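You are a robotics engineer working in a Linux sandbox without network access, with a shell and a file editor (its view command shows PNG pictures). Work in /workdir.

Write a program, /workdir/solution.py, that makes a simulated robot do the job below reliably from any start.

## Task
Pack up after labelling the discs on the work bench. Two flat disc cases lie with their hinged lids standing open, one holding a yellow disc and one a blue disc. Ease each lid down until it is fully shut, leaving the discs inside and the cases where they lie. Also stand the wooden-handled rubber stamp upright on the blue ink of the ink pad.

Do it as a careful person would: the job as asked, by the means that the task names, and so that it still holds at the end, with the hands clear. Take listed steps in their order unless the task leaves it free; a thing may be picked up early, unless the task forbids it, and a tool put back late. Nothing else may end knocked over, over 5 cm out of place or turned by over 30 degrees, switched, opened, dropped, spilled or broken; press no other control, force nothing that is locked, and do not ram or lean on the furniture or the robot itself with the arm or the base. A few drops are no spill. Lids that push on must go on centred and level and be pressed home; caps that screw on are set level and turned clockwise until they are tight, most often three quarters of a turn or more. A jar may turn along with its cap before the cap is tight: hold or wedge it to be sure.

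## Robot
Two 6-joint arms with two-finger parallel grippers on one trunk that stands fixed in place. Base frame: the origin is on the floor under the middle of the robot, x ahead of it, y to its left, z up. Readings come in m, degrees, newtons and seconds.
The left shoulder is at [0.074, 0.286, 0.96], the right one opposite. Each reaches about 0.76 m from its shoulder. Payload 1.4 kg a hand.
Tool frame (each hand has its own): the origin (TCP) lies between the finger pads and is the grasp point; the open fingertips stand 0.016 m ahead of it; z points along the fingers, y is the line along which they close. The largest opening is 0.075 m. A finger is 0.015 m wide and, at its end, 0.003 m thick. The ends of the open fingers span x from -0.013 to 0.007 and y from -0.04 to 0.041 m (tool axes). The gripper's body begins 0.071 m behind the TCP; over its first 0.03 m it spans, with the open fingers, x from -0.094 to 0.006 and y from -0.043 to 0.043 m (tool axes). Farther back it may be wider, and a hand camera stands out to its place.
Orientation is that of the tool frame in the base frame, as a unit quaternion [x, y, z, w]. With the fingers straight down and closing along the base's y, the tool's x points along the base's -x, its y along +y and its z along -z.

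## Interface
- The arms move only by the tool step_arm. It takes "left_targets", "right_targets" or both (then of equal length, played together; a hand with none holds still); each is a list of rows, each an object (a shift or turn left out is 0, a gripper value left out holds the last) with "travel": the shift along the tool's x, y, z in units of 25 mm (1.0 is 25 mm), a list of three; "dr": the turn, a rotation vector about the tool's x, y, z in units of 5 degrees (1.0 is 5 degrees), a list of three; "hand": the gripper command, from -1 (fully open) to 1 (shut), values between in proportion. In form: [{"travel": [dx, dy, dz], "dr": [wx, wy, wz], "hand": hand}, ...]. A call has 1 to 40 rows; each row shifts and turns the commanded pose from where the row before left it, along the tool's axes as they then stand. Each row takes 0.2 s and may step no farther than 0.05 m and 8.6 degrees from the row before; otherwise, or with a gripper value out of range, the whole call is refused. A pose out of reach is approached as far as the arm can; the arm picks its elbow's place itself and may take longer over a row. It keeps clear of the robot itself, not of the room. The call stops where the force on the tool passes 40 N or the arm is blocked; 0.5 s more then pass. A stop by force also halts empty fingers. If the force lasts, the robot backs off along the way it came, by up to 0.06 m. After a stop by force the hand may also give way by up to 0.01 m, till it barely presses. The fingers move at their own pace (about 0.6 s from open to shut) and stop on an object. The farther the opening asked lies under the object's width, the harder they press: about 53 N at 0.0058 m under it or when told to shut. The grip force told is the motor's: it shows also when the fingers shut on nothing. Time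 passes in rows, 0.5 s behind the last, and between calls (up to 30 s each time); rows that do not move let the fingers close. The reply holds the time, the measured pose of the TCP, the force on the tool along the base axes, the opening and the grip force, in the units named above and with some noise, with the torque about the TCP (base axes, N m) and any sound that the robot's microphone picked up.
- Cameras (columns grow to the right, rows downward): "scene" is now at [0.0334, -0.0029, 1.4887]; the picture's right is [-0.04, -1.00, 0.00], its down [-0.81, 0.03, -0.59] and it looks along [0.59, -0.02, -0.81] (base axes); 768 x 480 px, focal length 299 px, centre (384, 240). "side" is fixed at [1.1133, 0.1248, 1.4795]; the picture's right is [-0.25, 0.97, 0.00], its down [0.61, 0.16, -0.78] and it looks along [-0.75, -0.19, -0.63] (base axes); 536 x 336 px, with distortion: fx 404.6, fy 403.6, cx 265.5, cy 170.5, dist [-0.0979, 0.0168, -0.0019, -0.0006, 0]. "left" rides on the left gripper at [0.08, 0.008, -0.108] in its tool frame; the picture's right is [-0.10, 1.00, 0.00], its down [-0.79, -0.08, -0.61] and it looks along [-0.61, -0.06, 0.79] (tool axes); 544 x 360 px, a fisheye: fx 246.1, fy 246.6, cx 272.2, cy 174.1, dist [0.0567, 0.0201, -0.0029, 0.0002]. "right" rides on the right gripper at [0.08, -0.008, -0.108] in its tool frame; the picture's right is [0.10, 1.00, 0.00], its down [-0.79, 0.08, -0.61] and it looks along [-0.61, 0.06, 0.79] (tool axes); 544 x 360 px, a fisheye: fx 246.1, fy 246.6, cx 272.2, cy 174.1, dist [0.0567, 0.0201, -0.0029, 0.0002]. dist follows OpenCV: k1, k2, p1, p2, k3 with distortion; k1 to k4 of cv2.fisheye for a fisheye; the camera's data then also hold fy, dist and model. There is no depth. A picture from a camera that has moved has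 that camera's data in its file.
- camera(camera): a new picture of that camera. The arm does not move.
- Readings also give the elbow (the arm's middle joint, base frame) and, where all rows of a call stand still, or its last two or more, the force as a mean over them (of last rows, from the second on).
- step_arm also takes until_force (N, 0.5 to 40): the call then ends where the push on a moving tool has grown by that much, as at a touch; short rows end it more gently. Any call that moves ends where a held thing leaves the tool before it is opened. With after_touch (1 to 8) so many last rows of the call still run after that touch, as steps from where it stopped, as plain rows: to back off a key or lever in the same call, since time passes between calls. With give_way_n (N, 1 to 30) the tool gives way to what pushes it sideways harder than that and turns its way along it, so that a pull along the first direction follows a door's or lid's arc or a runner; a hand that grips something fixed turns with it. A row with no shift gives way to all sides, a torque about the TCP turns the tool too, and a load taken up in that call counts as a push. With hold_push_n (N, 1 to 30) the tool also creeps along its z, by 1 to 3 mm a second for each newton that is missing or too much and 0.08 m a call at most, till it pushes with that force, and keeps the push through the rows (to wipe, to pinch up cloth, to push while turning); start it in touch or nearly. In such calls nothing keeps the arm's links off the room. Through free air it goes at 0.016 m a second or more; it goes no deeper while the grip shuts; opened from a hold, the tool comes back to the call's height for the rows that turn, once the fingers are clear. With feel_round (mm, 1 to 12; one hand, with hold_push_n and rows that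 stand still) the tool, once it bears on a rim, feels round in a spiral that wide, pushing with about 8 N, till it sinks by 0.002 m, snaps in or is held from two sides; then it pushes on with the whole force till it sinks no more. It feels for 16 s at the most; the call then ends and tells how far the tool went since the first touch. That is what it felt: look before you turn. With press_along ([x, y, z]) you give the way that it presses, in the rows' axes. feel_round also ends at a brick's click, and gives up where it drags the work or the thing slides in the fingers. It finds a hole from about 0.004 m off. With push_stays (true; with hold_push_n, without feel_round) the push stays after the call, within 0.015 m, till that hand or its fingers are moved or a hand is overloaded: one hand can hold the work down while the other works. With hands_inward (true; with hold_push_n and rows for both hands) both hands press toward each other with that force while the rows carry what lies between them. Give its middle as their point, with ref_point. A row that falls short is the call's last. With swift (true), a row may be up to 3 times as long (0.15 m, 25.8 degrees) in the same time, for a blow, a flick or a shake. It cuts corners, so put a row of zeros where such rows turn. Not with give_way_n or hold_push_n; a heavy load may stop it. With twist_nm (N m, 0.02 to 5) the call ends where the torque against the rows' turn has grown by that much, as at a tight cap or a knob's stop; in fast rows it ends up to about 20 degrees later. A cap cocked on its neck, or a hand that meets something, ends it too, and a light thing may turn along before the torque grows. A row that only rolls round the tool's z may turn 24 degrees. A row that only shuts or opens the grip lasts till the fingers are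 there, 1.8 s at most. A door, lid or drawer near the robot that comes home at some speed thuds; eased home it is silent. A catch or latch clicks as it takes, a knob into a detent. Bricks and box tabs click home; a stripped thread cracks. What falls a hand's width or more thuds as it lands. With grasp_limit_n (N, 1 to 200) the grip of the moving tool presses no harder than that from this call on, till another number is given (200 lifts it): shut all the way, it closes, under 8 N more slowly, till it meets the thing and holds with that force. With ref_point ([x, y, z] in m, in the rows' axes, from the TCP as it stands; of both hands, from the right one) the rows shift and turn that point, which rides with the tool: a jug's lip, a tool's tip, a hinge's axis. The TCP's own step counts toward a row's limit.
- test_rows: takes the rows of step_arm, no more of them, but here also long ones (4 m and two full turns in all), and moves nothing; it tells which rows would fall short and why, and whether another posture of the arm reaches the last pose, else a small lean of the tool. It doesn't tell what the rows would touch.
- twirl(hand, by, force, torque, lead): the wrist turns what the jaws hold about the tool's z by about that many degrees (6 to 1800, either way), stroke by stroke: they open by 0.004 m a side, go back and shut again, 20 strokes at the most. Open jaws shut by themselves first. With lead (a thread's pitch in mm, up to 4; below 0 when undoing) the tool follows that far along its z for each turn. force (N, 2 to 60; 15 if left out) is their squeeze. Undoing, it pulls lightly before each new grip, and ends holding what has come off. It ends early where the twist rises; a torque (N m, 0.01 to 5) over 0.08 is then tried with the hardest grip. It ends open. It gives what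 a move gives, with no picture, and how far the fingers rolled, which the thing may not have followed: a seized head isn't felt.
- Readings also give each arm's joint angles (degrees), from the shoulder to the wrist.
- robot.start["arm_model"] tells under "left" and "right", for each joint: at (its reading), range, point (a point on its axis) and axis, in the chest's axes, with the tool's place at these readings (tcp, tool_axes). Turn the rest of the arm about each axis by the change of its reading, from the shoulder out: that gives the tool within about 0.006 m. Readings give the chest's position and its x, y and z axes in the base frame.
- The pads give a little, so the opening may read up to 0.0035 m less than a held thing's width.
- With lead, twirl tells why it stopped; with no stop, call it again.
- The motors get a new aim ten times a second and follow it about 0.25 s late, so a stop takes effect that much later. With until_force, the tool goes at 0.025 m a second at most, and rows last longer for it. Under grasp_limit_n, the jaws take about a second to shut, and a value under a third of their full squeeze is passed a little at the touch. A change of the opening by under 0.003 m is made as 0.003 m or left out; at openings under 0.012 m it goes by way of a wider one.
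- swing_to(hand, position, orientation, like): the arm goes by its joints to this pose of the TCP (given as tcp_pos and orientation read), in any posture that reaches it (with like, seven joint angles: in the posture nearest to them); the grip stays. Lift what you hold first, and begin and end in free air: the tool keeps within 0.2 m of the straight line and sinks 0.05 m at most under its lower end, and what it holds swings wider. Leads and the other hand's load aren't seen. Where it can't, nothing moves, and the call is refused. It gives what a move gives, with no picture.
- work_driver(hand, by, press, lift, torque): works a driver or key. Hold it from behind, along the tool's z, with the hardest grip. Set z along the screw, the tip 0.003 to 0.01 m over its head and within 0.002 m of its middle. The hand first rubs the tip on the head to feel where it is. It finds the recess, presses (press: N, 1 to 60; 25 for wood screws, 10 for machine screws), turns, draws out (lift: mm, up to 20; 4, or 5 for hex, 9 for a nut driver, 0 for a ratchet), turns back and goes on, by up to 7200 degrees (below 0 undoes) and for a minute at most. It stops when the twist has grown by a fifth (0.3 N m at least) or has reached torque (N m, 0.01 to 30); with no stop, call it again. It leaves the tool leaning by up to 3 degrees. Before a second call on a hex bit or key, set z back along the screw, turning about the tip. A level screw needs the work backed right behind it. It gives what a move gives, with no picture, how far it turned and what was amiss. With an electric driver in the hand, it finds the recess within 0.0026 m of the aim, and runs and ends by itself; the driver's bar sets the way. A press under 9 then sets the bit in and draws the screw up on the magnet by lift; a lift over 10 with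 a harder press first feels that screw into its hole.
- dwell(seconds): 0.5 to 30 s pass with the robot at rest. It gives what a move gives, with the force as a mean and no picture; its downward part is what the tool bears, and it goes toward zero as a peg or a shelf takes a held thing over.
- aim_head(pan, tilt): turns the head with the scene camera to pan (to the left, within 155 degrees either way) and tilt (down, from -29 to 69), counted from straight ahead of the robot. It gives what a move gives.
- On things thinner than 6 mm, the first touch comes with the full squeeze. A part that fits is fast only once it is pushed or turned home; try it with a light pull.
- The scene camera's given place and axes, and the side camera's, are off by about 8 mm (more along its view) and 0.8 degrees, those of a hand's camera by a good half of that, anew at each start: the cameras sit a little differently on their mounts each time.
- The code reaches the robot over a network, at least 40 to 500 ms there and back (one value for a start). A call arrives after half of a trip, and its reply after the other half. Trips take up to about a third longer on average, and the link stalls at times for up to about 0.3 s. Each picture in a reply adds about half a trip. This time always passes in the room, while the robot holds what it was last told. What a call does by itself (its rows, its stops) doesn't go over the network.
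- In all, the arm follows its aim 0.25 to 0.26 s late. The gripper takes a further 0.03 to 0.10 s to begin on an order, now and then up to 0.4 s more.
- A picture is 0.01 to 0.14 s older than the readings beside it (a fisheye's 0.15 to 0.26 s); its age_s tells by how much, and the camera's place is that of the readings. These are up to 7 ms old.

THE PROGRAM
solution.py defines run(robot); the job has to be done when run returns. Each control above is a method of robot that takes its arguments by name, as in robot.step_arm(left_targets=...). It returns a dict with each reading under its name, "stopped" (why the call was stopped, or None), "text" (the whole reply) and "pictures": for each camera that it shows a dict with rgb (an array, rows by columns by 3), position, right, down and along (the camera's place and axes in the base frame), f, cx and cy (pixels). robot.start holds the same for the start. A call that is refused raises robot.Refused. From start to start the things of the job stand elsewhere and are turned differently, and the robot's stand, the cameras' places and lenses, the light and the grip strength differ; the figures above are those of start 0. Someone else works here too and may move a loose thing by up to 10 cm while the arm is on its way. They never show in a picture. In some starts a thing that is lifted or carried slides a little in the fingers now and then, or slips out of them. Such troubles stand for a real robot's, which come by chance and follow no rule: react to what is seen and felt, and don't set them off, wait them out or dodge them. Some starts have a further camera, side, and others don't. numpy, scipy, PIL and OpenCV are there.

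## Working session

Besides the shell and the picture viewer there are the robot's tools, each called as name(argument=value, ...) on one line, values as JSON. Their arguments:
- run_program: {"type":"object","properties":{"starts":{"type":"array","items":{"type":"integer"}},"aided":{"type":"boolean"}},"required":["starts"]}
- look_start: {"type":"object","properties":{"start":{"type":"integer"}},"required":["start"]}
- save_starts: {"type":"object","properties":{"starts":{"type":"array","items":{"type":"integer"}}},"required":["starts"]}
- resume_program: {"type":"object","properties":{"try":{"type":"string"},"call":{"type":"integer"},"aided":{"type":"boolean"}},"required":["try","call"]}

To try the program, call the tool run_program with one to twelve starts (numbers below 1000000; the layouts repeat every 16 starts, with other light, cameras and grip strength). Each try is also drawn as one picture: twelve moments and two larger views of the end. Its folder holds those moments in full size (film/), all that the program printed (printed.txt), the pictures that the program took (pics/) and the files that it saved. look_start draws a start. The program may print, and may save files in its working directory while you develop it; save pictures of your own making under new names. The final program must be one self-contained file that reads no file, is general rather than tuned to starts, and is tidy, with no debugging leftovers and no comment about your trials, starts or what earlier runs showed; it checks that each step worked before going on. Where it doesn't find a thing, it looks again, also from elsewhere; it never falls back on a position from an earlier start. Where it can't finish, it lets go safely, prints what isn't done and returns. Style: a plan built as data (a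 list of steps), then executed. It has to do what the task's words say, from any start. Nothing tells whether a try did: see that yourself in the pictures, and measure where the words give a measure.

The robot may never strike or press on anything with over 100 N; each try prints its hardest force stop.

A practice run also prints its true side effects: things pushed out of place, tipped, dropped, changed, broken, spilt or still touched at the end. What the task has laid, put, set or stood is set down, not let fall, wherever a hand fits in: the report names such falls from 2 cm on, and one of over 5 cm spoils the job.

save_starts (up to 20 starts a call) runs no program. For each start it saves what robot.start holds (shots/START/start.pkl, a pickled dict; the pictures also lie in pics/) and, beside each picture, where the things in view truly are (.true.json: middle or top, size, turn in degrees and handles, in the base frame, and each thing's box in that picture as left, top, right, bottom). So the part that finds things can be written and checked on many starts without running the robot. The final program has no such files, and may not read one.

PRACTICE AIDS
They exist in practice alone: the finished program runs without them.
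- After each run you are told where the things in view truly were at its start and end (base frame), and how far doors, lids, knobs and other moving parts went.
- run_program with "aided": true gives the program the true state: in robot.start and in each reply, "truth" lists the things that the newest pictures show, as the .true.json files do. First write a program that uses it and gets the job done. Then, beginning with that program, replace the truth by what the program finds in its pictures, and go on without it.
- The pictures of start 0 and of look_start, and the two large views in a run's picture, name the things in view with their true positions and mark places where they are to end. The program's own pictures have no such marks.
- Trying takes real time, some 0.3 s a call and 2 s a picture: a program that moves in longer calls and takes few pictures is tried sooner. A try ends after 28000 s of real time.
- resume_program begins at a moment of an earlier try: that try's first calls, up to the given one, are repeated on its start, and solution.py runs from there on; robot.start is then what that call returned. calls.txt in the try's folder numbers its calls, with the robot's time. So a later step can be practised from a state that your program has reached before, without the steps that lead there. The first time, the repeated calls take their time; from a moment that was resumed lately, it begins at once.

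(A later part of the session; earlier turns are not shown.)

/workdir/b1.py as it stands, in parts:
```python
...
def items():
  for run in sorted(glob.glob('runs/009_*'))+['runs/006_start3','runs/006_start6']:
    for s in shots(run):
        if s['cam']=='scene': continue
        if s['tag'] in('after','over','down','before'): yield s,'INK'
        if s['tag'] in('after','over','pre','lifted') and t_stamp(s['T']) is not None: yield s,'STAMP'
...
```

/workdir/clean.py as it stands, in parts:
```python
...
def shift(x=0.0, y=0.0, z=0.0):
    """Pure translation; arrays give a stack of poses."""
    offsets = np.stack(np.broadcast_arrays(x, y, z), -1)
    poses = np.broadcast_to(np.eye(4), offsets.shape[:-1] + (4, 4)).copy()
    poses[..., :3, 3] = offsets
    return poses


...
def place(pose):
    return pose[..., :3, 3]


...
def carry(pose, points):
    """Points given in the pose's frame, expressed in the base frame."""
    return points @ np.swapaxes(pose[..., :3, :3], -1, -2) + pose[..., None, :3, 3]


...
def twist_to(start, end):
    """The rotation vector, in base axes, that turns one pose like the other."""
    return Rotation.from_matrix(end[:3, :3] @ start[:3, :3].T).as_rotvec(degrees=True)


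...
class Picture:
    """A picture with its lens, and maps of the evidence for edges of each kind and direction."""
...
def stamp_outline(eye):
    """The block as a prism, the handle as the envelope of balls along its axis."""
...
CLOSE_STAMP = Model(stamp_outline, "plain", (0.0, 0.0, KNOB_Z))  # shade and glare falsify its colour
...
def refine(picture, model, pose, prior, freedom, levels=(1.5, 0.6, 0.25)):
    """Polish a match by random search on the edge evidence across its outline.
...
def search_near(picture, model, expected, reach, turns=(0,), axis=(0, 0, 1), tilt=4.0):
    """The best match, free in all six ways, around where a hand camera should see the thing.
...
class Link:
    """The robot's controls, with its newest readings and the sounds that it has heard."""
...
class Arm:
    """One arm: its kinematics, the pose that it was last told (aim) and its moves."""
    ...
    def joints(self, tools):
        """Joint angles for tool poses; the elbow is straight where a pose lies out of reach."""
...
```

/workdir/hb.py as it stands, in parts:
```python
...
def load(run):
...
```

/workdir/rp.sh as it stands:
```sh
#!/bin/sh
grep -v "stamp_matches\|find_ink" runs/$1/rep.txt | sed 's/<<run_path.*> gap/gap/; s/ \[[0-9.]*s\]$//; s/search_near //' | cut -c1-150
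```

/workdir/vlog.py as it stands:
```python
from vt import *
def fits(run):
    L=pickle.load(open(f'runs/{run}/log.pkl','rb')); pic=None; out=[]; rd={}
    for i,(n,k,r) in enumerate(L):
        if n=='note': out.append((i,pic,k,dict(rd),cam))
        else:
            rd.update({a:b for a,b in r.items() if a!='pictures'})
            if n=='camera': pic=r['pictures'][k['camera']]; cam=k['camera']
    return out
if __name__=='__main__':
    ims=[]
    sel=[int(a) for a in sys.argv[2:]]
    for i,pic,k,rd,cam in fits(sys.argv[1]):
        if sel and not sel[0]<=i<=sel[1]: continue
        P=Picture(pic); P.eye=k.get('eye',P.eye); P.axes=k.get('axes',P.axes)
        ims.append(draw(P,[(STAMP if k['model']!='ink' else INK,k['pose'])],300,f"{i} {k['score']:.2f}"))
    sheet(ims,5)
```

run_program(starts=[32,33,34,35,36,37,38,39])

```text
start 32: the program ran to its end; ended at 147 s after 66 calls; force stops 0; side effects: none; picture: runs/017_start32/film.png
truly, at the start (base frame, m): mix disc case lid middle [0.5, -0.297, 0.833], turned to 100.0 degrees (shut 0.0, open 170.0); backup disc case lid middle [0.5, 0.053, 0.833], turned to 100.0 degrees (shut 0.0, open 170.0); rubber stamp middle [0.33, -0.05, 0.799], turned 13.0 degrees; ink pad top [0.643, -0.19, 0.774], turned -6.0 degrees; backup disc case middle [0.5, 0.122, 0.764], turned -180.0 degrees; backup disc middle [0.5, 0.13, 0.765], turned -180.0 degrees; mix disc case middle [0.5, -0.228, 0.764], turned -180.0 degrees; mix disc middle [0.5, -0.22, 0.765], turned -180.0 degrees
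truly, at the end (base frame, m): mix disc case lid middle [0.5, -0.222, 0.77], turned to -0.0 degrees (shut 0.0, open 170.0); backup disc case lid middle [0.5, 0.129, 0.77], turned to -0.0 degrees (shut 0.0, open 170.0); rubber stamp middle [0.649, -0.192, 0.813], turned -4.0 degrees; ink pad top [0.644, -0.19, 0.774], turned -6.0 degrees; track sheet middle [0.58, 0.39, 0.76], turned -86.0 degrees; mix disc case middle [0.5, -0.228, 0.764], turned -180.0 degrees; mix disc middle [0.5, -0.22, 0.765], turned -180.0 degrees
truly, parts that move: mix disc case lid turns from 0 (shut) to 170 (open) degrees: 100 at the start, -0 to 100 on the way, -0 at the end; backup disc case lid turns from 0 (shut) to 170 (open) degrees: 100 at the start, -0 to 100 on the way, -0 at the end; desk fan vanes turns from 0 (shut) to 180 (open) degrees: -0 at the start, -0 to -0 on the way, -0 at the end; desk fan speed dial turns from 0 (shut) to 120 (open) degrees: 0 at the start, 0 to 0 on the way, 0 at the end; spray bottle trigger turns from 0 (shut) to 20 (open) degrees: -0 at the start, -0 to -0 on the way, -0 at the end; kitchen scale tare button slides from 0 (shut) to 2 (open) mm: -0 at the start, -0 to -0 on the way, -0 at the end
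Both cases are shut and the stamp stands on the ink.

start 33: the program ran to its end; ended at 131 s after 64 calls; force stops 0; side effects: none; picture: runs/017_start33/film.png
truly, at the start (base frame, m): mix disc case lid middle [0.5, -0.297, 0.833], turned to 100.0 degrees (shut 0.0, open 170.0); backup disc case lid middle [0.5, 0.053, 0.833], turned to 100.0 degrees (shut 0.0, open 170.0); rubber stamp middle [0.501, -0.081, 0.799], turned -176.0 degrees; ink pad top [0.61, -0.1, 0.774], turned -6.0 degrees; backup disc case middle [0.5, 0.122, 0.764], turned -180.0 degrees; backup disc middle [0.5, 0.13, 0.765], turned -180.0 degrees; mix disc case middle [0.5, -0.228, 0.764], turned -180.0 degrees; mix disc middle [0.5, -0.22, 0.765], turned -180.0 degrees; ink pad middle [0.614, -0.064, 0.768], turned -6.0 degrees
truly, at the end (base frame, m): mix disc case lid middle [0.5, -0.221, 0.77], turned to -0.0 degrees (shut 0.0, open 170.0); backup disc case lid middle [0.5, 0.129, 0.77], turned to -0.0 degrees (shut 0.0, open 170.0); rubber stamp middle [0.611, -0.098, 0.813], turned 174.0 degrees; ink pad top [0.613, -0.1, 0.774], turned -5.0 degrees; mix disc case middle [0.5, -0.228, 0.764], turned 180.0 degrees; mix disc middle [0.5, -0.22, 0.765], turned 180.0 degrees; track sheet middle [0.58, 0.39, 0.76], turned -86.0 degrees
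truly, parts that move: mix disc case lid turns from 0 (shut) to 170 (open) degrees: 100 at the start, -0 to 100 on the way, -0 at the end; backup disc case lid turns from 0 (shut) to 170 (open) degrees: 100 at the start, -0 to 100 on the way, -0 at the end; desk fan vanes turns from 0 (shut) to 180 (open) degrees: -0 at the start, -0 to -0 on the way, -0 at the end; desk fan speed dial turns from 0 (shut) to 120 (open) degrees: 0 at the start, 0 to 0 on the way, 0 at the end; spray bottle trigger turns from 0 (shut) to 20 (open) degrees: -0 at the start, -0 to -0 on the way, -0 at the end; kitchen scale tare button slides from 0 (shut) to 2 (open) mm: -0 at the start, -0 to -0 on the way, -0 at the end
Both cases are shut and the stamp stands on the ink.

start 34: the program ran to its end; ended at 243 s after 124 calls; force stops 0; side effects: none; picture: runs/017_start34/film.png
truly, at the start (base frame, m): mix disc case lid middle [0.55, -0.297, 0.833], turned to 100.0 degrees (shut 0.0, open 170.0); backup disc case lid middle [0.55, 0.053, 0.833], turned to 100.0 degrees (shut 0.0, open 170.0); rubber stamp middle [0.342, -0.016, 0.799], turned -82.0 degrees; ink pad top [0.716, -0.055, 0.774], turned -25.0 degrees; backup disc middle [0.55, 0.13, 0.765], turned -180.0 degrees; backup disc case middle [0.55, 0.122, 0.764], turned -180.0 degrees
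truly, at the end (base frame, m): mix disc case lid middle [0.55, -0.221, 0.77], turned to -0.0 degrees (shut 0.0, open 170.0); backup disc case lid middle [0.55, 0.13, 0.77], turned to -0.0 degrees (shut 0.0, open 170.0); rubber stamp middle [0.721, -0.053, 0.813], turned 152.0 degrees; ink pad top [0.717, -0.054, 0.774], turned -25.0 degrees
truly, parts that move: mix disc case lid turns from 0 (shut) to 170 (open) degrees: 100 at the start, -0 to 100 on the way, -0 at the end; backup disc case lid turns from 0 (shut) to 170 (open) degrees: 100 at the start, -0 to 100 on the way, -0 at the end; desk fan vanes turns from 0 (shut) to 180 (open) degrees: -0 at the start, -0 to -0 on the way, -0 at the end; desk fan speed dial turns from 0 (shut) to 120 (open) degrees: 0 at the start, 0 to 0 on the way, 0 at the end; kitchen scale tare button slides from 0 (shut) to 2 (open) mm: -0 at the start, -0 to -0 on the way, -0 at the end; spray bottle trigger turns from 0 (shut) to 20 (open) degrees: -0 at the start, -0 to -0 on the way, -0 at the end
Both cases are shut and the stamp stands on the ink.

start 35: the program ran to its end; ended at 148 s after 65 calls; force stops 0; side effects: none; picture: runs/017_start35/film.png
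truly, at the start (base frame, m): mix disc case lid middle [0.5, -0.247, 0.833], turned to 100.0 degrees (shut 0.0, open 170.0); backup disc case lid middle [0.5, 0.103, 0.833], turned to 100.0 degrees (shut 0.0, open 170.0); rubber stamp middle [0.323, 0.107, 0.799], turned -92.0 degrees; ink pad top [0.573, -0.011, 0.774], turned -89.0 degrees; backup disc case middle [0.5, 0.172, 0.764], turned -180.0 degrees; backup disc middle [0.5, 0.18, 0.765], turned -180.0 degrees; mix disc case middle [0.5, -0.178, 0.764], turned -180.0 degrees; ink pad middle [0.609, -0.01, 0.768], turned -89.0 degrees
truly, at the end (base frame, m): mix disc case lid middle [0.5, -0.172, 0.77], turned to -0.0 degrees (shut 0.0, open 170.0); backup disc case lid middle [0.5, 0.178, 0.77], turned to -0.0 degrees (shut 0.0, open 170.0); rubber stamp middle [0.572, -0.013, 0.813], turned -88.0 degrees; ink pad top [0.573, -0.011, 0.774], turned -89.0 degrees; track sheet middle [0.58, 0.44, 0.76], turned -86.0 degrees; backup disc middle [0.5, 0.18, 0.765], turned 180.0 degrees; mix disc case middle [0.5, -0.179, 0.764], turned -180.0 degrees
truly, parts that move: mix disc case lid turns from 0 (shut) to 170 (open) degrees: 100 at the start, -0 to 100 on the way, -0 at the end; backup disc case lid turns from 0 (shut) to 170 (open) degrees: 100 at the start, -0 to 100 on the way, -0 at the end; desk fan vanes turns from 0 (shut) to 180 (open) degrees: -0 at the start, -0 to -0 on the way, -0 at the end; desk fan speed dial turns from 0 (shut) to 120 (open) degrees: 0 at the start, 0 to 0 on the way, 0 at the end; kitchen scale tare button slides from 0 (shut) to 2 (open) mm: -0 at the start, -0 to -0 on the way, -0 at the end; spray bottle trigger turns from 0 (shut) to 20 (open) degrees: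 -0 at the start, -0 to -0 on the way, -0 at the end
Both cases are shut and the stamp stands on the ink.

start 36: the program ran to its end; ended at 146 s after 65 calls; force stops 0; side effects: none; picture: runs/017_start36/film.png
truly, at the start (base frame, m): mix disc case lid middle [0.5, -0.297, 0.833], turned to 100.0 degrees (shut 0.0, open 170.0); backup disc case lid middle [0.5, 0.053, 0.833], turned to 100.0 degrees (shut 0.0, open 170.0); rubber stamp middle [0.345, 0.082, 0.799], turned 171.0 degrees; ink pad top [0.69, -0.042, 0.774], turned 82.0 degrees; backup disc case middle [0.5, 0.122, 0.764], turned -180.0 degrees; backup disc middle [0.5, 0.13, 0.765], turned -180.0 degrees; mix disc case middle [0.5, -0.228, 0.764], turned -180.0 degrees; mix disc middle [0.5, -0.22, 0.765], turned -180.0 degrees
truly, at the end (base frame, m): mix disc case lid middle [0.5, -0.222, 0.77], turned to -0.0 degrees (shut 0.0, open 170.0); backup disc case lid middle [0.5, 0.129, 0.77], turned to -0.0 degrees (shut 0.0, open 170.0); rubber stamp middle [0.699, -0.041, 0.813], turned 78.0 degrees; ink pad top [0.697, -0.038, 0.774], turned 82.0 degrees; mix disc case middle [0.5, -0.228, 0.764], turned 180.0 degrees; mix disc middle [0.5, -0.22, 0.765], turned 180.0 degrees; track sheet middle [0.58, 0.39, 0.76], turned -86.0 degrees
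truly, parts that move: mix disc case lid turns from 0 (shut) to 170 (open) degrees: 100 at the start, -0 to 100 on the way, -0 at the end; backup disc case lid turns from 0 (shut) to 170 (open) degrees: 100 at the start, -0 to 100 on the way, -0 at the end; desk fan vanes turns from 0 (shut) to 180 (open) degrees: -0 at the start, -0 to -0 on the way, -0 at the end; desk fan speed dial turns from 0 (shut) to 120 (open) degrees: 0 at the start, 0 to 0 on the way, 0 at the end; kitchen scale tare button slides from 0 (shut) to 2 (open) mm: -0 at the start, -0 to -0 on the way, -0 at the end; spray bottle trigger turns from 0 (shut) to 20 (open) degrees: -0 at the start, -0 to -0 on the way, -0 at the end
Both cases are shut and the stamp stands on the ink.

start 37: the program ran to its end; ended at 188 s after 94 calls; force stops 0; side effects: none; picture: runs/017_start37/film.png
truly, at the start (base frame, m): mix disc case lid middle [0.55, -0.247, 0.833], turned to 100.0 degrees (shut 0.0, open 170.0); backup disc case lid middle [0.55, 0.103, 0.833], turned to 100.0 degrees (shut 0.0, open 170.0); rubber stamp middle [0.404, 0.052, 0.799], turned 41.0 degrees; ink pad top [0.694, -0.079, 0.774], turned -144.0 degrees; backup disc middle [0.55, 0.18, 0.765], turned -180.0 degrees; backup disc case middle [0.55, 0.172, 0.764], turned -180.0 degrees
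truly, at the end (base frame, m): mix disc case lid middle [0.55, -0.171, 0.77], turned to -0.0 degrees (shut 0.0, open 170.0); backup disc case lid middle [0.55, 0.178, 0.77], turned to -0.0 degrees (shut 0.0, open 170.0); rubber stamp middle [0.701, -0.074, 0.813], turned 36.0 degrees; ink pad top [0.696, -0.078, 0.774], turned -144.0 degrees
truly, parts that move: mix disc case lid turns from 0 (shut) to 170 (open) degrees: 100 at the start, -0 to 100 on the way, -0 at the end; backup disc case lid turns from 0 (shut) to 170 (open) degrees: 100 at the start, -0 to 100 on the way, -0 at the end; desk fan vanes turns from 0 (shut) to 180 (open) degrees: -0 at the start, -0 to -0 on the way, -0 at the end; desk fan speed dial turns from 0 (shut) to 120 (open) degrees: 0 at the start, 0 to 0 on the way, 0 at the end; spray bottle trigger turns from 0 (shut) to 20 (open) degrees: -0 at the start, -0 to -0 on the way, -0 at the end; kitchen scale tare button slides from 0 (shut) to 2 (open) mm: -0 at the start, -0 to -0 on the way, -0 at the end
Both cases are shut and the stamp stands on the ink.

start 38: the program ran to its end; ended at 280 s after 52 calls; force stops 0; side effects: none; picture: runs/017_start38/film.png
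truly, at the start (base frame, m): mix disc case lid middle [0.55, -0.297, 0.833], turned to 100.0 degrees (shut 0.0, open 170.0); backup disc case lid middle [0.55, 0.053, 0.833], turned to 100.0 degrees (shut 0.0, open 170.0); rubber stamp middle [0.394, -0.119, 0.799], turned 149.0 degrees; ink pad top [0.729, -0.066, 0.774], turned 19.0 degrees; backup disc middle [0.55, 0.13, 0.765], turned -180.0 degrees; backup disc case middle [0.55, 0.122, 0.764], turned -180.0 degrees
truly, at the end (base frame, m): mix disc case lid middle [0.55, -0.221, 0.77], turned to -0.0 degrees (shut 0.0, open 170.0); backup disc case lid middle [0.55, 0.129, 0.77], turned to -0.0 degrees (shut 0.0, open 170.0); rubber stamp middle [0.394, -0.119, 0.799], turned 149.0 degrees; ink pad top [0.729, -0.066, 0.774], turned 19.0 degrees
truly, parts that move: mix disc case lid turns from 0 (shut) to 170 (open) degrees: 100 at the start, -0 to 100 on the way, -0 at the end; backup disc case lid turns from 0 (shut) to 170 (open) degrees: 100 at the start, -0 to 100 on the way, -0 at the end; desk fan vanes turns from 0 (shut) to 180 (open) degrees: -0 at the start, -0 to -0 on the way, -0 at the end; desk fan speed dial turns from 0 (shut) to 120 (open) degrees: 0 at the start, 0 to 0 on the way, 0 at the end; kitchen scale tare button slides from 0 (shut) to 2 (open) mm: -0 at the start, -0 to -0 on the way, -0 at the end
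Setback: no hand can take the stamp to the ink
Setback: no hand can take the stamp to the ink
Setback: no hand can take the stamp to the ink
Setback: no hand can take the stamp to the ink
Setback: no hand can take the stamp to the ink
Setback: no hand can take the stamp to the ink
Setback: no hand can take the stamp to the ink
Setback: no hand can take the stamp to the ink
Setback: no hand can take the stamp to the ink
Setback: no hand can take the stamp to the ink
Setback: no hand can take the stamp to the ink
Setback: no hand can take the stamp to the ink
Not done: stand the stamp on the ink

start 39: the program ran to its end; ended at 156 s after 80 calls; force stops 0; side effects: none; picture: runs/017_start39/film.png
truly, at the start (base frame, m): mix disc case lid middle [0.5, -0.247, 0.833], turned to 100.0 degrees (shut 0.0, open 170.0); backup disc case lid middle [0.5, 0.103, 0.833], turned to 100.0 degrees (shut 0.0, open 170.0); rubber stamp middle [0.465, -0.004, 0.799], turned -107.0 degrees; ink pad top [0.652, 0.031, 0.774], turned -93.0 degrees; backup disc case middle [0.5, 0.172, 0.764], turned -180.0 degrees; backup disc middle [0.5, 0.18, 0.765], turned -180.0 degrees; mix disc case middle [0.5, -0.178, 0.764], turned -180.0 degrees; mix disc middle [0.5, -0.17, 0.765], turned -180.0 degrees
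truly, at the end (base frame, m): mix disc case lid middle [0.5, -0.172, 0.77], turned to -0.0 degrees (shut 0.0, open 170.0); backup disc case lid middle [0.5, 0.178, 0.77], turned to -0.0 degrees (shut 0.0, open 170.0); rubber stamp middle [0.654, 0.029, 0.813], turned -90.0 degrees; ink pad top [0.654, 0.03, 0.774], turned -92.0 degrees; track sheet middle [0.58, 0.44, 0.76], turned -86.0 degrees
truly, parts that move: mix disc case lid turns from 0 (shut) to 170 (open) degrees: 100 at the start, -0 to 100 on the way, -0 at the end; backup disc case lid turns from 0 (shut) to 170 (open) degrees: 100 at the start, -0 to 100 on the way, -0 at the end; desk fan vanes turns from 0 (shut) to 180 (open) degrees: -0 at the start, -0 to -0 on the way, -0 at the end; desk fan speed dial turns from 0 (shut) to 120 (open) degrees: 0 at the start, 0 to 0 on the way, 0 at the end; kitchen scale tare button slides from 0 (shut) to 2 (open) mm: -0 at the start, -0 to -0 on the way, -0 at the end; spray bottle trigger turns from 0 (shut) to 20 (open) degrees: -0 at the start, -0 to -0 on the way, -0 at the end
Both cases are shut and the stamp stands on the ink.
```

```bash
cd /workdir && grep -v stamp_matches runs/017_start38/rep.txt | head -20; echo; ./rp.sh 017_start34; echo; ./rp.sh 017_start37; cat t_lie.py
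```

```text
   10 #6 find_ink (750 -58 774 h-161 l0)  [1.4s]
   10 #6 find_stamp (416 -115 760 h152 l0)  [3.2s]
   34 #12   !! step_arm None click
   42 #16 find_ink (751 -59 774 h-160 l0)  [1.0s]
   42 #16 find_stamp (416 -115 760 h152 l0)  [2.5s]
   68 #22   !! step_arm None click
   75 #26 find_ink (750 -58 774 h-160 l0)  [1.0s]
   75 #26 find_stamp (416 -114 760 h152 l0)  [2.9s]
   75 #26 plan_stamp_move SETBACK no hand can take the stamp to the ink
   75 #27 find_ink (750 -58 774 h-160 l0)  [1.0s]
   75 #27 find_stamp_on_ink None  [0.6s]
   75 #28 find_ink (751 -58 774 h-160 l0)  [1.0s]
   75 #28 find_stamp (416 -115 760 h152 l0)  [2.8s]
   75 #28 plan_stamp_move SETBACK no hand can take the stamp to the ink
   75 #29 find_ink (750 -59 774 h-161 l0)  [1.0s]
   75 #29 find_stamp_on_ink None  [0.5s]
   75 #30 find_ink (750 -58 774 h-160 l0)  [1.1s]
   75 #30 find_stamp (416 -115 760 h153 l0)  [2.6s]
   75 #30 plan_stamp_move SETBACK no hand can take the stamp to the ink
   75 #31 find_ink (750 -58 774 h-160 l0)  [1.0s]

    8 #6 find_stamp (354 -10 760 h98 l0) 
   30 #12   !! step_arm None click
   36 #16 find_stamp (354 -10 760 h99 l0) 
   60 #22   !! step_arm None click
   66 #26 find_stamp (353 -10 760 h98 l0) 
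   66 #26 plan_stamp_move left cost 12.6 tilt 45 -> (360 0 760 h30 l0) 
   93 #30 0.56 (343 -34 778 h101 l2) plain d [-13.  -22.7  17.5]
   93 #30 plan_stamp_move left cost 12.6 tilt 45 -> (360 0 760 h30 l0) 
  111 #34 0.55 (337 -35 776 h101 l2) plain d [-2.2 -1.   0.6]
  114 #38 0.60 (337 -32 774 h100 l1) plain d [ 1.2 -0.6 -1. ]
  119 #44 0.62 (335 -31 774 h100 l0) plain d [-1.5 -1.5  0.7]
  122 #49 0.62 (334 -33 774 h100 l0) plain d [-1.2 -1.8  0.2]
  126 #50 take_stamp (334 -34 774 h100 l0) droop [3.7 2.5 0. ] gap 0.0294 kit [-2.1 -2.2 -3.3]
  128 #54 0.58 (335 -32 796 h99 l2) plain d [ 1.7  1.2 -0. ]
  128 #54 look  gap 0.0294 kit [-2.3 -0.1 -3. ] pose (335 -32 796 h99 l2)
  137 #59 0.53 (356 -2 794 h34 l5) plain d [ 1.3  0.2 -0.1]
  137 #59 look  gap 0.0294 kit [-1.7  0.9 -3.4] pose (356 -2 794 h34 l5)
  138 #62 0.53 (359 3 787 h28 l2) plain d [0.2 0.9 1.1]
  138 #62 look  gap 0.0294 kit [-1.8  0.8 -4.9] pose (359 3 787 h28 l2)
  150 #73 touch_down True [17.7 55.7] lag [ 0.9 -1.4 10. ]
  161 #77 find_stamp_on_ink None 
  161 #78 find_stamp (380 17 760 h20 l0) 
  161 #78 plan_stamp_move right cost 7.5 tilt 66 -> (733 -50 774 h-25 l0) 
  173 #82 0.68 (372 17 763 h27 l3) plain d [-11.3  -0.8   3. ]
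  173 #82 plan_stamp_move right cost 7.6 tilt 66 -> (733 -50 774 h-25 l0) 
  176 #86 0.68 (368 15 762 h28 l0) plain d [ 1.7 -1.3  0.5]
  180 #90 0.62 (368 21 762 h25 l2) plain d [-1.2  4.  -0.8]
  182 #93 0.60 (368 22 763 h21 l2) plain d [1.8 2.2 1.9]
  186 #94 take_stamp (368 21 763 h21 l0) droop [-3.6  3.1  0. ] gap 0.0294 kit [-4.8  0.7 -2.2]
  189 #98 0.56 (368 18 796 h23 l2) plain d [ 0.5 -1.3 -0.1]
  189 #98 look  gap 0.0294 kit [-4.3 -0.1 -3.1] pose (368 18 796 h23 l2)
  201 #104 0.62 (729 -57 797 h-18 l8) plain d [-1.   0.3 -0.2]
  201 #104 look  gap 0.0294 kit [-3.8  0.5 -3.8] pose (729 -57 797 h-18 l8)
  201 #105 0.65 (718 -62 779 h157 l5) ink d [-15.6 -12.6   5. ]
  205 #109 0.62 (717 -65 781 h-26 l5) plain d [1.7 1.  0.6]
  205 #109 look  gap 0.0294 kit [-5.   1.  -2.2] pose (717 -65 781 h-26 l5)
  205 #110 0.55 (714 -58 780 h156 l6) ink d [-3.2  4.1  0.5]
  208 #114 0.60 (711 -63 784 h-22 l8) plain d [-0.9 -0.5 -0.1]
  208 #114 look  gap 0.0294 kit [-4.5  0.8 -3.1] pose (711 -63 784 h-22 l8)
  208 #115 0.56 (713 -57 780 h157 l6) ink d [-1.1  0.6  0.6]
  211 #119 0.60 (715 -56 795 h-23 l6) plain d [-0.1  0.1  0.2]
  211 #119 look  gap 0.0294 kit [-4.6  0.9 -3.3] pose (715 -56 795 h-23 l6)
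  211 #120 0.67 (712 -60 781 h156 l7) ink d [-1.5 -2.8  1.4]
  214 #124 0.61 (712 -59 799 h-23 l6) plain d [-0.5 -0.1 -0.3]
  214 #124 look  gap 0.0294 kit [-4.2  1.  -3.7] pose (712 -59 799 h-23 l6)
  214 #125 0.70 (713 -59 780 h156 l6) ink d [ 1.7  1.1 -1.5]
  230 #140 touch_down True [10.6 48.6] lag [-0.6  0.3  9.5]
  240 #144 find_stamp_on_ink (-7 -3 0 h-0 l0) 
  240 #147 find_stamp_on_ink (-7 -3 -0 h179 l0) 

    9 #6 find_stamp (404 55 760 h42 l0) 
   31 #12   !! step_arm None click
   39 #16 find_stamp (404 54 760 h40 l0) 
   67 #23   !! dwell None click
   74 #27 find_stamp (404 54 760 h40 l0) 
   74 #27 plan_stamp_move right cost 0.2 tilt 57 -> (684 -69 774 h36 l0) 
   87 #31 0.59 (408 52 754 h41 l2) plain d [ 5.1 -0.6 -5.6]
   87 #31 plan_stamp_move right cost 0.2 tilt 57 -> (684 -69 774 h36 l0) 
   90 #34 0.58 (412 55 756 h42 l0) plain d [ 1.6 -0.5 -0.4]
   96 #40 0.59 (418 60 755 h45 l8) plain d [-0.5  0.9 -1.7]
  102 #46 0.65 (408 54 756 h43 l7) plain d [5.5 3.6 4.8]
  106 #50 0.64 (414 58 756 h44 l3) plain d [-2.3 -1.5 -0.7]
  110 #51 take_stamp (411 56 756 h44 l0) droop [-0.1  3.   0. ] gap 0.0289 kit [-0.2 -0.6 -5.8]
  114 #55 0.54 (402 50 798 h41 l10) plain d [-2.   1.7  0.1]
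  114 #55 look  gap 0.0289 kit [ 0.2  1.8 -6.6] pose (402 50 798 h41 l10)
  127 #62 0.65 (688 -67 793 h37 l7) plain d [-1.2 -0.9  0.6]
  127 #62 look  gap 0.0289 kit [ 0.3  1.5 -8.2] pose (688 -67 793 h37 l7)
  127 #63 0.45 (696 -78 767 h37 l3) ink d [11.7 -8.8 -7.1]
  132 #67 0.58 (697 -75 794 h39 l2) plain d [ 0.1 -0.3 -0.2]
  132 #67 look  gap 0.0289 kit [ 0.5  1.1 -8.1] pose (697 -75 794 h39 l2)
  132 #68 0.43 (694 -79 769 h37 l4) ink d [-2.  -0.8  2. ]
  136 #72 0.57 (695 -82 791 h38 l4) plain d [-0.   0.3 -0.4]
  136 #72 look  gap 0.0289 kit [ 0.7  1.4 -7.8] pose (695 -82 791 h38 l4)
  136 #73 0.46 (691 -78 769 h37 l3) ink d [-3.   1.5  0.2]
  140 #77 0.59 (680 -85 773 h34 l13) plain d [0.2 0.2 0.3]
  140 #77 look  gap 0.0289 kit [ 0.4  1.5 -7.8] pose (680 -85 773 h34 l13)
  140 #78 0.62 (693 -75 770 h37 l4) ink d [2.8 2.1 0.5]
  145 #82 0.61 (697 -68 782 h39 l4) plain d [ 0.3  0.1 -0.1]
  145 #82 look  gap 0.0289 kit [ 0.3  1.4 -7.5] pose (697 -68 782 h39 l4)
  145 #83 0.51 (696 -78 769 h37 l4) ink d [ 2.1 -2.7 -0.2]
  149 #87 0.59 (701 -77 801 h37 l2) plain d [-0.4 -0.6  0.1]
  149 #87 look  gap 0.0289 kit [ 0.6  1.  -8. ] pose (701 -77 801 h37 l2)
  149 #88 0.44 (691 -79 770 h37 l4) ink d [-4.7 -1.4  0.4]
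  153 #92 0.56 (682 -86 785 h36 l14) plain d [ 0.5  0.5 -0.6]
  153 #92 look  gap 0.0289 kit [ 0.6  1.3 -7.1] pose (682 -86 785 h36 l14)
  153 #93 0.50 (693 -79 770 h37 l5) ink d [2.1 0.9 0.2]
  173 #107 touch_down True [ 4.7 42.7] lag [ 1.9  0.2 11.4]
  184 #111 find_stamp_on_ink (7 -1 -0 h-1 l0) 
  184 #114 find_stamp_on_ink (7 -1 -0 h180 l0) 
from t_plan import *
from multiprocessing import Pool
def lean(p): return math.degrees(math.acos(np.clip(p[2,2],-1,1)))
def setup(s):
    r=R(); r.start=pickle.load(open(f'shots/{s}/start.pkl','rb')); l=Link(r); arms=[Arm(l,x) for x in('left','right')]
    stamp,ink,cs=truth(s); return arms,stamp,ink,[(c,CASE_BOX) for c in cs]+[(ink,PAD_BOX),(ink,PAD_LID_BOX)]
def f(k):
    rng=np.random.default_rng(k); s=k%16
    arms,stamp,ink,ob=setup(s)
    if k>=16:
      for _ in range(200):
        u=rng.uniform(0,0.9); xy=place(stamp)*(1-u)+u*place(ink)+rng.normal(0,0.03,3)
        q=resting(turn('z',rng.uniform(0,360))@LYING[int(rng.uniform()<0.15)],(*xy[:2],BENCH_Z))
        H=carry(q,np.r_[STAMP_HULL[STAMP_HULL[:,2]<0.05],circle(8)*0.0156+(0,0,KNOB_Z),[(0,0,0.077)]]); H[:,2]=BENCH_Z
        if distance_to(H,ob).min()>0.001: break
      stamp=q
    out=f'{k} ({stamp[0,3]:.2f},{stamp[1,3]:.2f}) to{math.degrees(math.atan2(stamp[1,2],stamp[0,2])):.0f} l{lean(stamp):.0f}:'; t0=time.time()
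    for n in range(5):
        try: t=plan_stamp_move(arms,arms,stamp,ink,ob)
        except Setback: return out+' FAIL'
        out+=f' [{t.arm.side[0]} c{t.cost:.0f} t{np.degrees(np.arctan2(-t.grasp[2,0],-t.grasp[2,2])):.0f} {"block" if t.grasp[2,3]<0.045 else ""} room{1000*clearance(stamp@t.grasp,NARROW_OPENING,ob):.0f} l{lean(t.target):.0f}]'
        stamp=t.target
        if apart(stamp,ink)<0.01: break
    return out+f' {time.time()-t0:.0f}s'
if __name__=='__main__':
    for r in Pool(2).imap(f,eval(sys.argv[1])): print(r,flush=True)
```

```bash
cd /workdir && cat > aims.py <<'EOF'
import sys,pickle,numpy as np
from clean import *
np.set_printoptions(precision=1,suppress=True,linewidth=200)
L=pickle.load(open(f'runs/{sys.argv[1]}/log.pkl','rb')); a,b=int(sys.argv[2]),int(sys.argv[3])
class R: pass
r=R(); r.start=L[0][2]; link=Link(r); arms={s:Arm(link,s) for s in('left','right')}
for i,(n,k,rep) in enumerate(L):
    if n=='note': continue
    link.readings.update(rep)
    for s,arm in arms.items():
        if f'{s}_targets' in k:
            for row in k[f'{s}_targets']:
                c=shift(*np.array(row['travel'])*0.025); c[:3,:3]=Rotation.from_rotvec(np.array(row['dr'])*5,degrees=True).as_matrix(); arm.aim=arm.aim@c
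            if rep['stopped']: arm.aim=arm.pose
            if a<=i<=b: print(i,s[0],len(k[f'{s}_targets']),'aim',1000*place(arm.aim),'lag',1000*(place(arm.pose)-place(arm.aim)),'jaim',arm.joints(arm.aim),'jlag',arm.joints(arm.pose)-arm.joints(arm.aim),'F',np.array(rep[f'{s}_force']))
EOF
python3 aims.py 017_start37 30 107
```

```text
32 r 2 aim [354.2  28.5 872.5] lag [ 0.4 -1.   2.7] jaim [ 55.4  15.6 130.6 -19.7 -23.9  16.7] jlag [-0.1 -0.5  0.3 -0.1 -0.2  0. ] F [-0.6  0.1  1.5]
35 r 6 aim [389.9  45.1 835.2] lag [-2.9 -2.8 -0.4] jaim [ 52.2  27.7 124.3 -26.3 -21.   14.4] jlag [ 0.2 -0.5  0.7  0.4 -0.4  0.5] F [-2.5 -1.9  1.6]
36 r 2 aim [393.2  46.8 838.3] lag [-1.3 -0.9  1.9] jaim [ 52.   27.7 123.3 -25.4 -20.8  14.2] jlag [ 0.2 -0.5  0.7 -0.6 -0.6  0.5] F [-2.3 -1.9  1. ]
37 r 2 aim [391.6  44.9 836. ] lag [0.4 0.9 4.3] jaim [ 52.   27.7 124.1 -26.1 -20.8  14.3] jlag [ 0.1 -0.5 -0.   0.1 -0.4  0.5] F [-0.3  0.8  1.2]
38 r 2 aim [389.9  43.2 833.6] lag [0.4 1.2 4.7] jaim [ 52.   27.7 124.8 -26.9 -20.8  14.3] jlag [ 0.2 -0.6 -0.1  0.2 -0.5  0.4] F [-0.3  0.6  2.2]
41 r 5 aim [408.9  53.5 803.2] lag [-2.9 -2.4 -1.1] jaim [ 49.9  35.8 121.  -32.2 -16.6  11.4] jlag [ 0.2 -0.4  0.6  0.4 -0.4  0.3] F [-2.  -2.8  2.3]
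42 r 2 aim [412.3  57.2 809. ] lag [-1.6 -0.8 -0.8] jaim [ 49.9  35.4 119.6 -30.4 -16.6  11.4] jlag [ 0.2 -0.1  0.4 -0.2 -0.4  0.3] F [-0.8 -0.9 -0.3]
43 r 2 aim [410.9  55.6 808.8] lag [-0.2  0.7 -0.6] jaim [ 49.9  35.2 120.2 -30.7 -16.6  11.4] jlag [ 0.2  0.2 -0.2  0.1 -0.4  0.3] F [-0.5 -0.3  0.9]
44 r 2 aim [409.6  54.1 808.5] lag [ 0.1  1.  -1.7] jaim [ 49.9  34.9 120.8 -31.1 -16.6  11.4] jlag [ 0.2  0.4 -0.5  0.3 -0.4  0.4] F [0.6 1.9 0.5]
47 r 2 aim [413.7  56.6 815. ] lag [-3.4 -3.6 -8.8] jaim [ 50.1  34.6 119.  -28.6 -18.1  12.6] jlag [-0.   0.7  0.7 -0.5  0.2 -0.4] F [-1.1  0.8 -3. ]
48 r 2 aim [417.2  61.3 822. ] lag [ -3.   -3.1 -10.2] jaim [ 50.1  34.3 117.1 -26.5 -18.1  12.6] jlag [ 0.   1.   0.6 -0.7  0.2 -0.4] F [-0.2 -0.7 -3.9]
51 r 4 aim [417.2  61.3 822. ] lag [-2.4 -2.7 -8.5] jaim [ 50.1  34.3 117.1 -26.5 -18.1  12.6] jlag [ 0.   0.8  0.3 -0.1 -0.  -0.2] F [-0.1 -1.1  0.6]
52 r 7 aim [417.2  61.3 862.2] lag [ -3.7  -4.6 -13.1] jaim [ 50.1  28.2 114.2 -16.4 -18.1  12.4] jlag [-0.1  1.   1.2 -0.9  0.3 -0.1] F [-2.2 -2.7 -3.6]
53 r 2 aim [418.5  63.2 866.8] lag [ -3.3  -4.6 -12.7] jaim [ 50.2  28.  113.3 -15.3 -18.1  12.4] jlag [-0.2  0.9  1.1 -0.8  0.4 -0.1] F [-1.1 -0.8 -3.7]
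56 r 40 aim [693.5 -63.9 866.9] lag [-1.8 -1.2  0.6] jaim [19.1 57.8 67.3 -9.8  5.5  0. ] jlag [-0.1 -0.5  0.7 -0.1  0.1  0.3] F [-6.9 -2.   0.6]
57 r 3 aim [691.9 -67.4 853.7] lag [0.8 0.7 5.9] jaim [ 18.8  58.5  69.2 -12.4   5.8  -0.1] jlag [-0.  -0.4 -0.7  1.   0.   0.4] F [-0.5  1.   1.5]
58 r 2 aim [689.3 -69.2 848.4] lag [-1.   0.2  1.5] jaim [ 18.7  58.4  70.8 -13.8   5.9  -0.1] jlag [ 0.  -0.2 -0.4  1.1 -0.1  0.4] F [0.9 0.3 1.5]
59 r 2 aim [691.1 -68.7 852.7] lag [-2.7 -0.9 -2.9] jaim [ 18.7  58.3  69.8 -12.8   5.9  -0.1] jlag [-0.  -0.2  0.7  0.1 -0.   0.4] F [-6.8 -1.7  0.6]
64 r 5 aim [707.9 -73.3 848.5] lag [-2.1  0.9  1.8] jaim [18.2 69.  41.8 14.6  5.4 -3.2] jlag [ 0.  -0.8  1.1 -0.3  0.2  0.4] F [-8.7 -3.3 -0.3]
69 r 2 aim [705.1 -75.8 845.8] lag [-0.8 -1.5  2.2] jaim [18.6 69.4 40.7 16.9  2.9 -2.8] jlag [-0.2 -0.6  0.7 -0.   0.3  0.1] F [-8.9 -3.6 -0.6]
74 r 2 aim [700.7 -72.6 844.9] lag [ -2.9  -4.5 -16.3] jaim [19.  67.1 46.1 13.   2.6 -1.6] jlag [-0.3  1.1  0.6 -0.2  0.4 -0.5] F [ 8.3  2.2 -2.2]
79 r 5 aim [704.9 -69.2 855.8] lag [ -4.8  -0.5 -15.9] jaim [17.8 62.4 59.  -3.5  8.  -1.2] jlag [ 0.2  0.9  0.7  0.  -0.2 -0.3] F [ 7.   2.1 -2.3]
84 r 4 aim [712.2 -74.1 857.7] lag [-2.  -0.5 -0.1] jaim [18.1 70.8 36.1 18.8  4.5 -1.3] jlag [-0.1 -0.9  1.8 -0.8  0.4 -0.2] F [-7.3 -2.7  0.3]
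89 r 3 aim [703.5 -75.9 851.8] lag [ -2.6  -2.1 -11.7] jaim [18.1 68.8 40.3 18.2  4.7 -1.4] jlag [-0.2  0.6  0.8 -0.3  0.4 -0.1] F [ 4.7  1.6 -1.5]
94 r 5 aim [706.  -75.2 857.1] lag [ -3.9  -1.6 -16.5] jaim [17.2 62.4 58.1 -1.9  8.4  0. ] jlag [ 0.   1.3 -0.3  1.1 -0.2 -0.3] F [ 7.8  2.6 -1.7]
95 r 2 aim [706.  -75.2 854.1] lag [ -3.8  -1.5 -13.5] jaim [17.2 62.7 58.3 -2.4  8.4  0. ] jlag [ 0.   1.  -0.4  1.3 -0.2 -0.3] F [ 6.4  2.  -1.6]
96 r 2 aim [706.  -75.2 851.1] lag [ -2.6  -0.8 -10.6] jaim [17.2 62.9 58.5 -2.8  8.4  0. ] jlag [ 0.1  0.8 -0.1  0.7 -0.3 -0.4] F [ 6.1  0.9 -0.8]
97 r 2 aim [706.  -75.2 848.1] lag [-2.  -0.8 -7. ] jaim [17.2 63.2 58.6 -3.3  8.4  0. ] jlag [ 0.   0.5 -0.2  0.8 -0.1 -0.4] F [4.7 1.5 0.4]
98 r 2 aim [706.  -75.2 845.1] lag [-2.2 -1.2 -5.4] jaim [17.2 63.5 58.8 -3.7  8.4  0. ] jlag [-0.   0.2  0.1  0.6  0.  -0.4] F [4.2 0.7 0.3]
99 r 2 aim [706.  -75.2 842.1] lag [-2.  -1.3 -3.2] jaim [17.2 63.8 58.9 -4.1  8.4  0. ] jlag [-0.  -0.   0.2  0.5 -0.  -0.3] F [-1.6 -0.7  0.7]
100 r 2 aim [706.  -75.2 839.1] lag [-1.3 -1.   0.8] jaim [17.2 64.1 59.  -4.5  8.4  0. ] jlag [-0.  -0.4  0.2  0.5 -0.1 -0.3] F [1.3 1.2 0. ]
101 r 2 aim [706.  -75.2 836.1] lag [-1.  -1.   3.3] jaim [17.2 64.4 59.1 -5.   8.4  0. ] jlag [-0.  -0.6 -0.   1.  -0.1 -0.3] F [-2.1 -1.   1.2]
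102 r 2 aim [706.  -75.2 833.1] lag [-0.8 -1.2  3.3] jaim [17.2 64.7 59.2 -5.4  8.4  0. ] jlag [-0.  -0.5 -0.1  1.  -0.1 -0.4] F [-2.5 -0.1  2.4]
103 r 2 aim [706.  -75.2 830.1] lag [-0.2 -0.5  5.9] jaim [17.2 65.  59.3 -5.8  8.4  0. ] jlag [ 0.  -0.8  0.1  0.7 -0.1 -0.4] F [-1.7 -1.   0.8]
104 r 2 aim [706.  -75.2 827.1] lag [ 0.7 -0.2  6.7] jaim [17.2 65.4 59.4 -6.2  8.4  0. ] jlag [-0.  -0.6 -0.2  0.7 -0.  -0.3] F [ 0.7 -0.4  1.1]
105 r 2 aim [706.  -75.2 824.1] lag [ 0.4 -0.3  5.6] jaim [17.2 65.7 59.4 -6.6  8.4  0. ] jlag [-0.  -0.6  0.   0.4 -0.  -0.3] F [-0.5  0.3  1.6]
106 r 2 aim [706.  -75.2 821.1] lag [1.1 0.5 8.1] jaim [17.2 66.  59.5 -7.   8.4  0. ] jlag [ 0.  -0.7 -0.3  0.6 -0.1 -0.3] F [-3.2 -1.   2.5]
107 r 2 aim [706.  -75.2 818.1] lag [ 1.9  0.2 11.4] jaim [17.2 66.4 59.5 -7.3  8.4  0. ] jlag [ 0.  -1.  -0.1  0.5 -0.1 -0.3] F [-2.6 -0.6  2.1]
```

```bash
cd /workdir && python3 vlog.py 017_start37 55 93
```

```text
(no output)
```

View /workdir/pics/a.png

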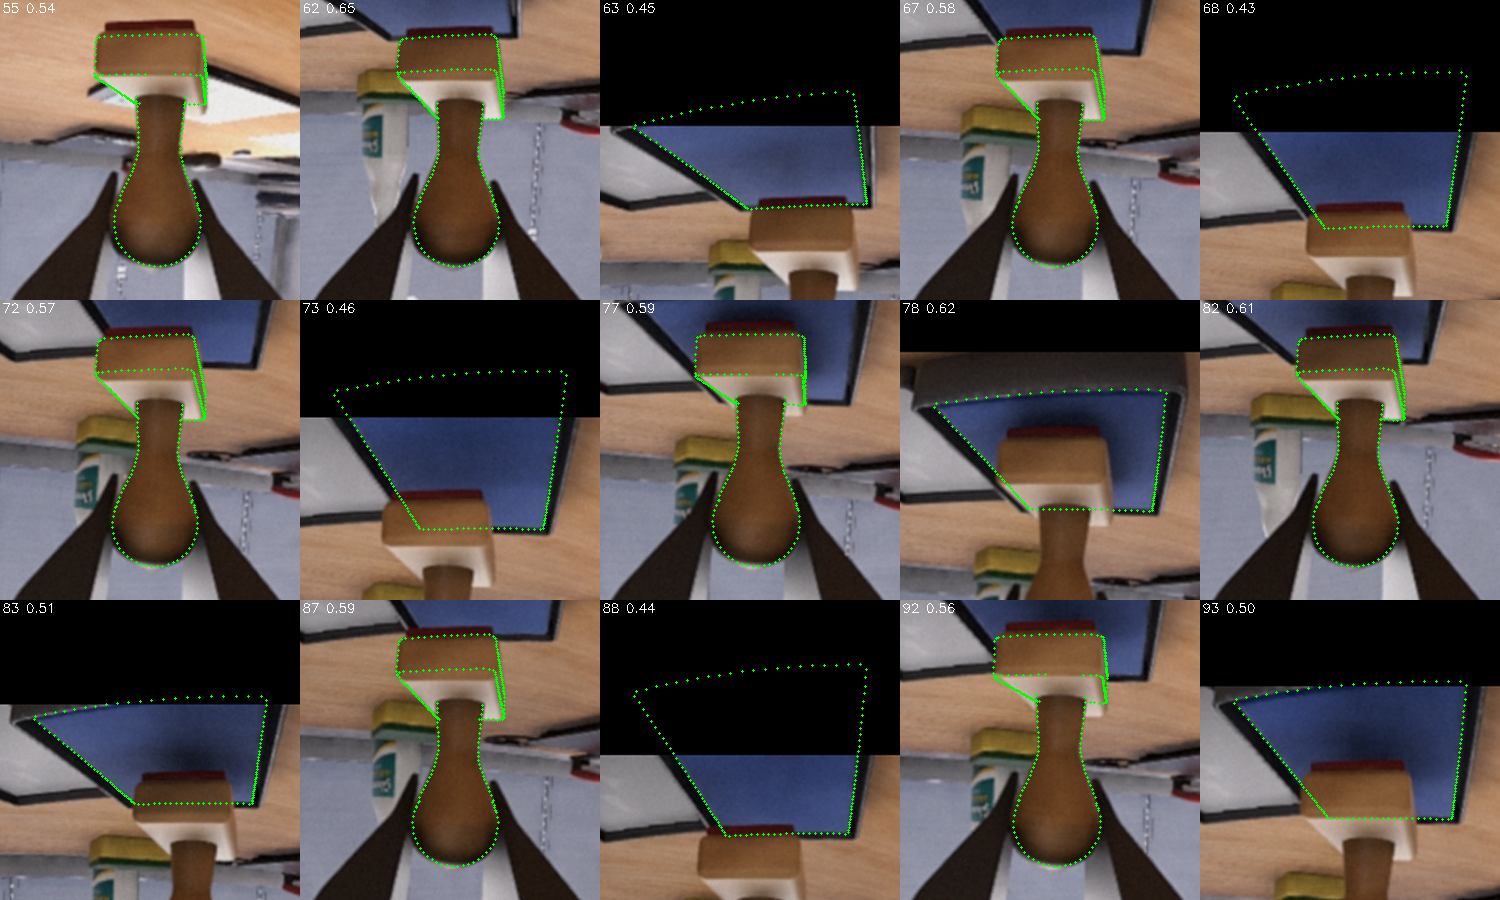

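```bash
cd /workdir && cat > hb5.py <<'EOF'
import sys,pickle,glob,numpy as np,importlib
from multiprocessing import Pool
import clean as C
from clean import *
np.set_printoptions(precision=0,suppress=True,linewidth=200)
def chains(run):
    L=pickle.load(open(run+'/log.pkl','rb')); rd={}; out=[]; cur=None
    for i,(n,k,r) in enumerate(L):
        if n=='note':
            if k['model']!='plain' or 'eye' not in k: continue
            if rd[f'{cam}_finger_gap']<0.04:
                tool=shift(*rd[f'{cam}_tcp_pos']); tool[:3,:3]=Rotation.from_quat(rd[f'{cam}_orientation']).as_matrix()
                if cur is None: cur=[]; out.append(cur)
                cur.append((run,i,pic,k,tool))
            else: cur=None
        else:
            rd.update(r)
            if n=='camera' and k['camera'] in('left','right'): pic=r['pictures'][k['camera']]; cam=k['camera']
    return out
def f(ch):
    t0=it=np.linalg.inv(ch[0][4])@ch[0][3]['expected']; s=ch[0][0][5:]+':'; prev=None; jumps=[]
    for run,i,pic,k,tool in ch:
        P=Picture(pic); P.eye=k['eye']; P.axes=k['axes']
        m=search_near(P,CLOSE_STAMP,tool@it,0.012,(-24,-12,0,12,24),tool[:3,1],8.0)
        if m.score>0.46: it=np.linalg.inv(tool)@m.pose
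        tw=twist_to(t0,it); s+=f' {m.score:.2f}{tw}'
        if prev is not None: jumps.append(np.linalg.norm(twist_to(prev,it)))
        prev=it
    return s,jumps
if __name__=='__main__':
    ch=[c for r in sorted(glob.glob('runs/0*')) if int(r[5:8])>=17 for c in chains(r)]
    J=[]
    for s,j in Pool(2).imap(f,ch): print(s); J+=j
    print('jumps',np.mean(J),np.sort(J)[-8:])
EOF
python3 hb5.py
```

```text
017_start32: 0.51[ 1.  1. -1.] 0.55[ 1.  1. -3.]
017_start33: 0.58[ 0.  0. -0.] 0.59[-1.  0. -1.] 0.58[ 1.  4. -1.]
017_start34: 0.58[ 1.  0. -0.] 0.53[ 1. -4. -6.] 0.53[ 4. -4. -4.]
017_start34: 0.56[-2.  1. -1.] 0.62[-7.  7. -8.] 0.62[-4.  6. -7.] 0.60[-7.  7. -8.] 0.60[-6.  7. -8.] 0.61[-7.  7. -8.]
017_start35: 0.56[ 0. -0. -0.] 0.62[ 0. -0.  0.]
017_start36: 0.56[-0. -2. -0.] 0.57[  3.   0. -10.] 0.57[  1.  -1. -10.]
017_start37: 0.54[ 4.  9. -1.] 0.65[ 3.  1. -1.] 0.58[ 2.  0. -1.] 0.57[ 1.  1. -1.] 0.59[ 5.  9. -1.] 0.61[ 2.  1. -1.] 0.59[ 2.  1. -1.] 0.56[ 4. 10. -1.]
017_start39: 0.60[-1.  0.  0.] 0.61[-1. -0.  1.] 0.62[-1. -1.  2.] 0.63[-1. -1.  2.]
jumps 3.878074111298051 [ 4.  7.  8.  8.  9.  9. 10. 11.]
```

```bash
cd /workdir && cat > hb6.py <<'EOF'
from hb5 import *
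ch=chains('runs/017_start37')[0]
good=np.linalg.inv(ch[1][4])@ch[1][3]['pose']
for run,i,pic,k,tool in ch:
    P=Picture(pic); P.eye=k['eye']; P.axes=k['axes']; exp=tool@good
    fr=np.r_[(0.012,)*3,np.array((8,8,6.))+np.abs(tool[:3,1])*24]
    s=f'{i}:'
    for lv in ((2.5,1.4,0.6,0.25),(1.4,0.6,0.25),(0.6,0.25)):
        m=refine(P,CLOSE_STAMP,exp,exp,fr,lv); L=stamp_outline(carry(np.linalg.inv(m.pose),P.eye[None])[0]).lengths.sum()
        s+=f' | {m.score:.3f} L{L*1000:.0f} {twist_to(good,np.linalg.inv(tool)@m.pose)}'
    m=search_near(P,CLOSE_STAMP,exp,0.012,(-24,-12,0,12,24),tool[:3,1],8.0); L=stamp_outline(carry(np.linalg.inv(m.pose),P.eye[None])[0]).lengths.sum()
    print(s,f' || {m.score:.3f} L{L*1000:.0f} {twist_to(good,np.linalg.inv(tool)@m.pose)}')
EOF
python3 hb6.py
```

```text
55: | 0.524 L300 [-1.  1.  0.] | 0.536 L275 [ 1.  8. -0.] | 0.540 L270 [1. 9. 0.]  || 0.522 L303 [-1.  1. -0.]
62: | 0.647 L301 [-0.  0.  0.] | 0.650 L301 [-0.  0. -0.] | 0.648 L302 [-0.  0.  0.]  || 0.645 L302 [-0.  0. -0.]
67: | 0.555 L257 [4. 8. 1.] | 0.585 L305 [-2. -0. -0.] | 0.585 L305 [-1. -1. -0.]  || 0.585 L306 [-1. -1. -0.]
72: | 0.573 L306 [-2. -0. -1.] | 0.574 L305 [-2. -0. -0.] | 0.571 L305 [-2. -0. -1.]  || 0.573 L306 [-2. -0. -1.]
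77: | 0.587 L258 [3. 9. 1.] | 0.585 L271 [2. 9. 1.] | 0.571 L259 [3. 8. 1.]  || 0.585 L272 [2. 9. 1.]
82: | 0.607 L306 [-1. -1. -0.] | 0.605 L306 [-1. -1.  0.] | 0.604 L306 [-1. -1. -0.]  || 0.607 L306 [-1. -1. -0.]
87: | 0.564 L273 [2. 8. 1.] | 0.595 L305 [-1. -0. -0.] | 0.593 L305 [-1. -0. -0.]  || 0.597 L305 [-1. -0. -0.]
92: | 0.554 L273 [ 1.  8. -0.] | 0.560 L259 [3. 8. 1.] | 0.560 L303 [ 1. -1.  1.]  || 0.562 L306 [-2. -1. -1.]
```

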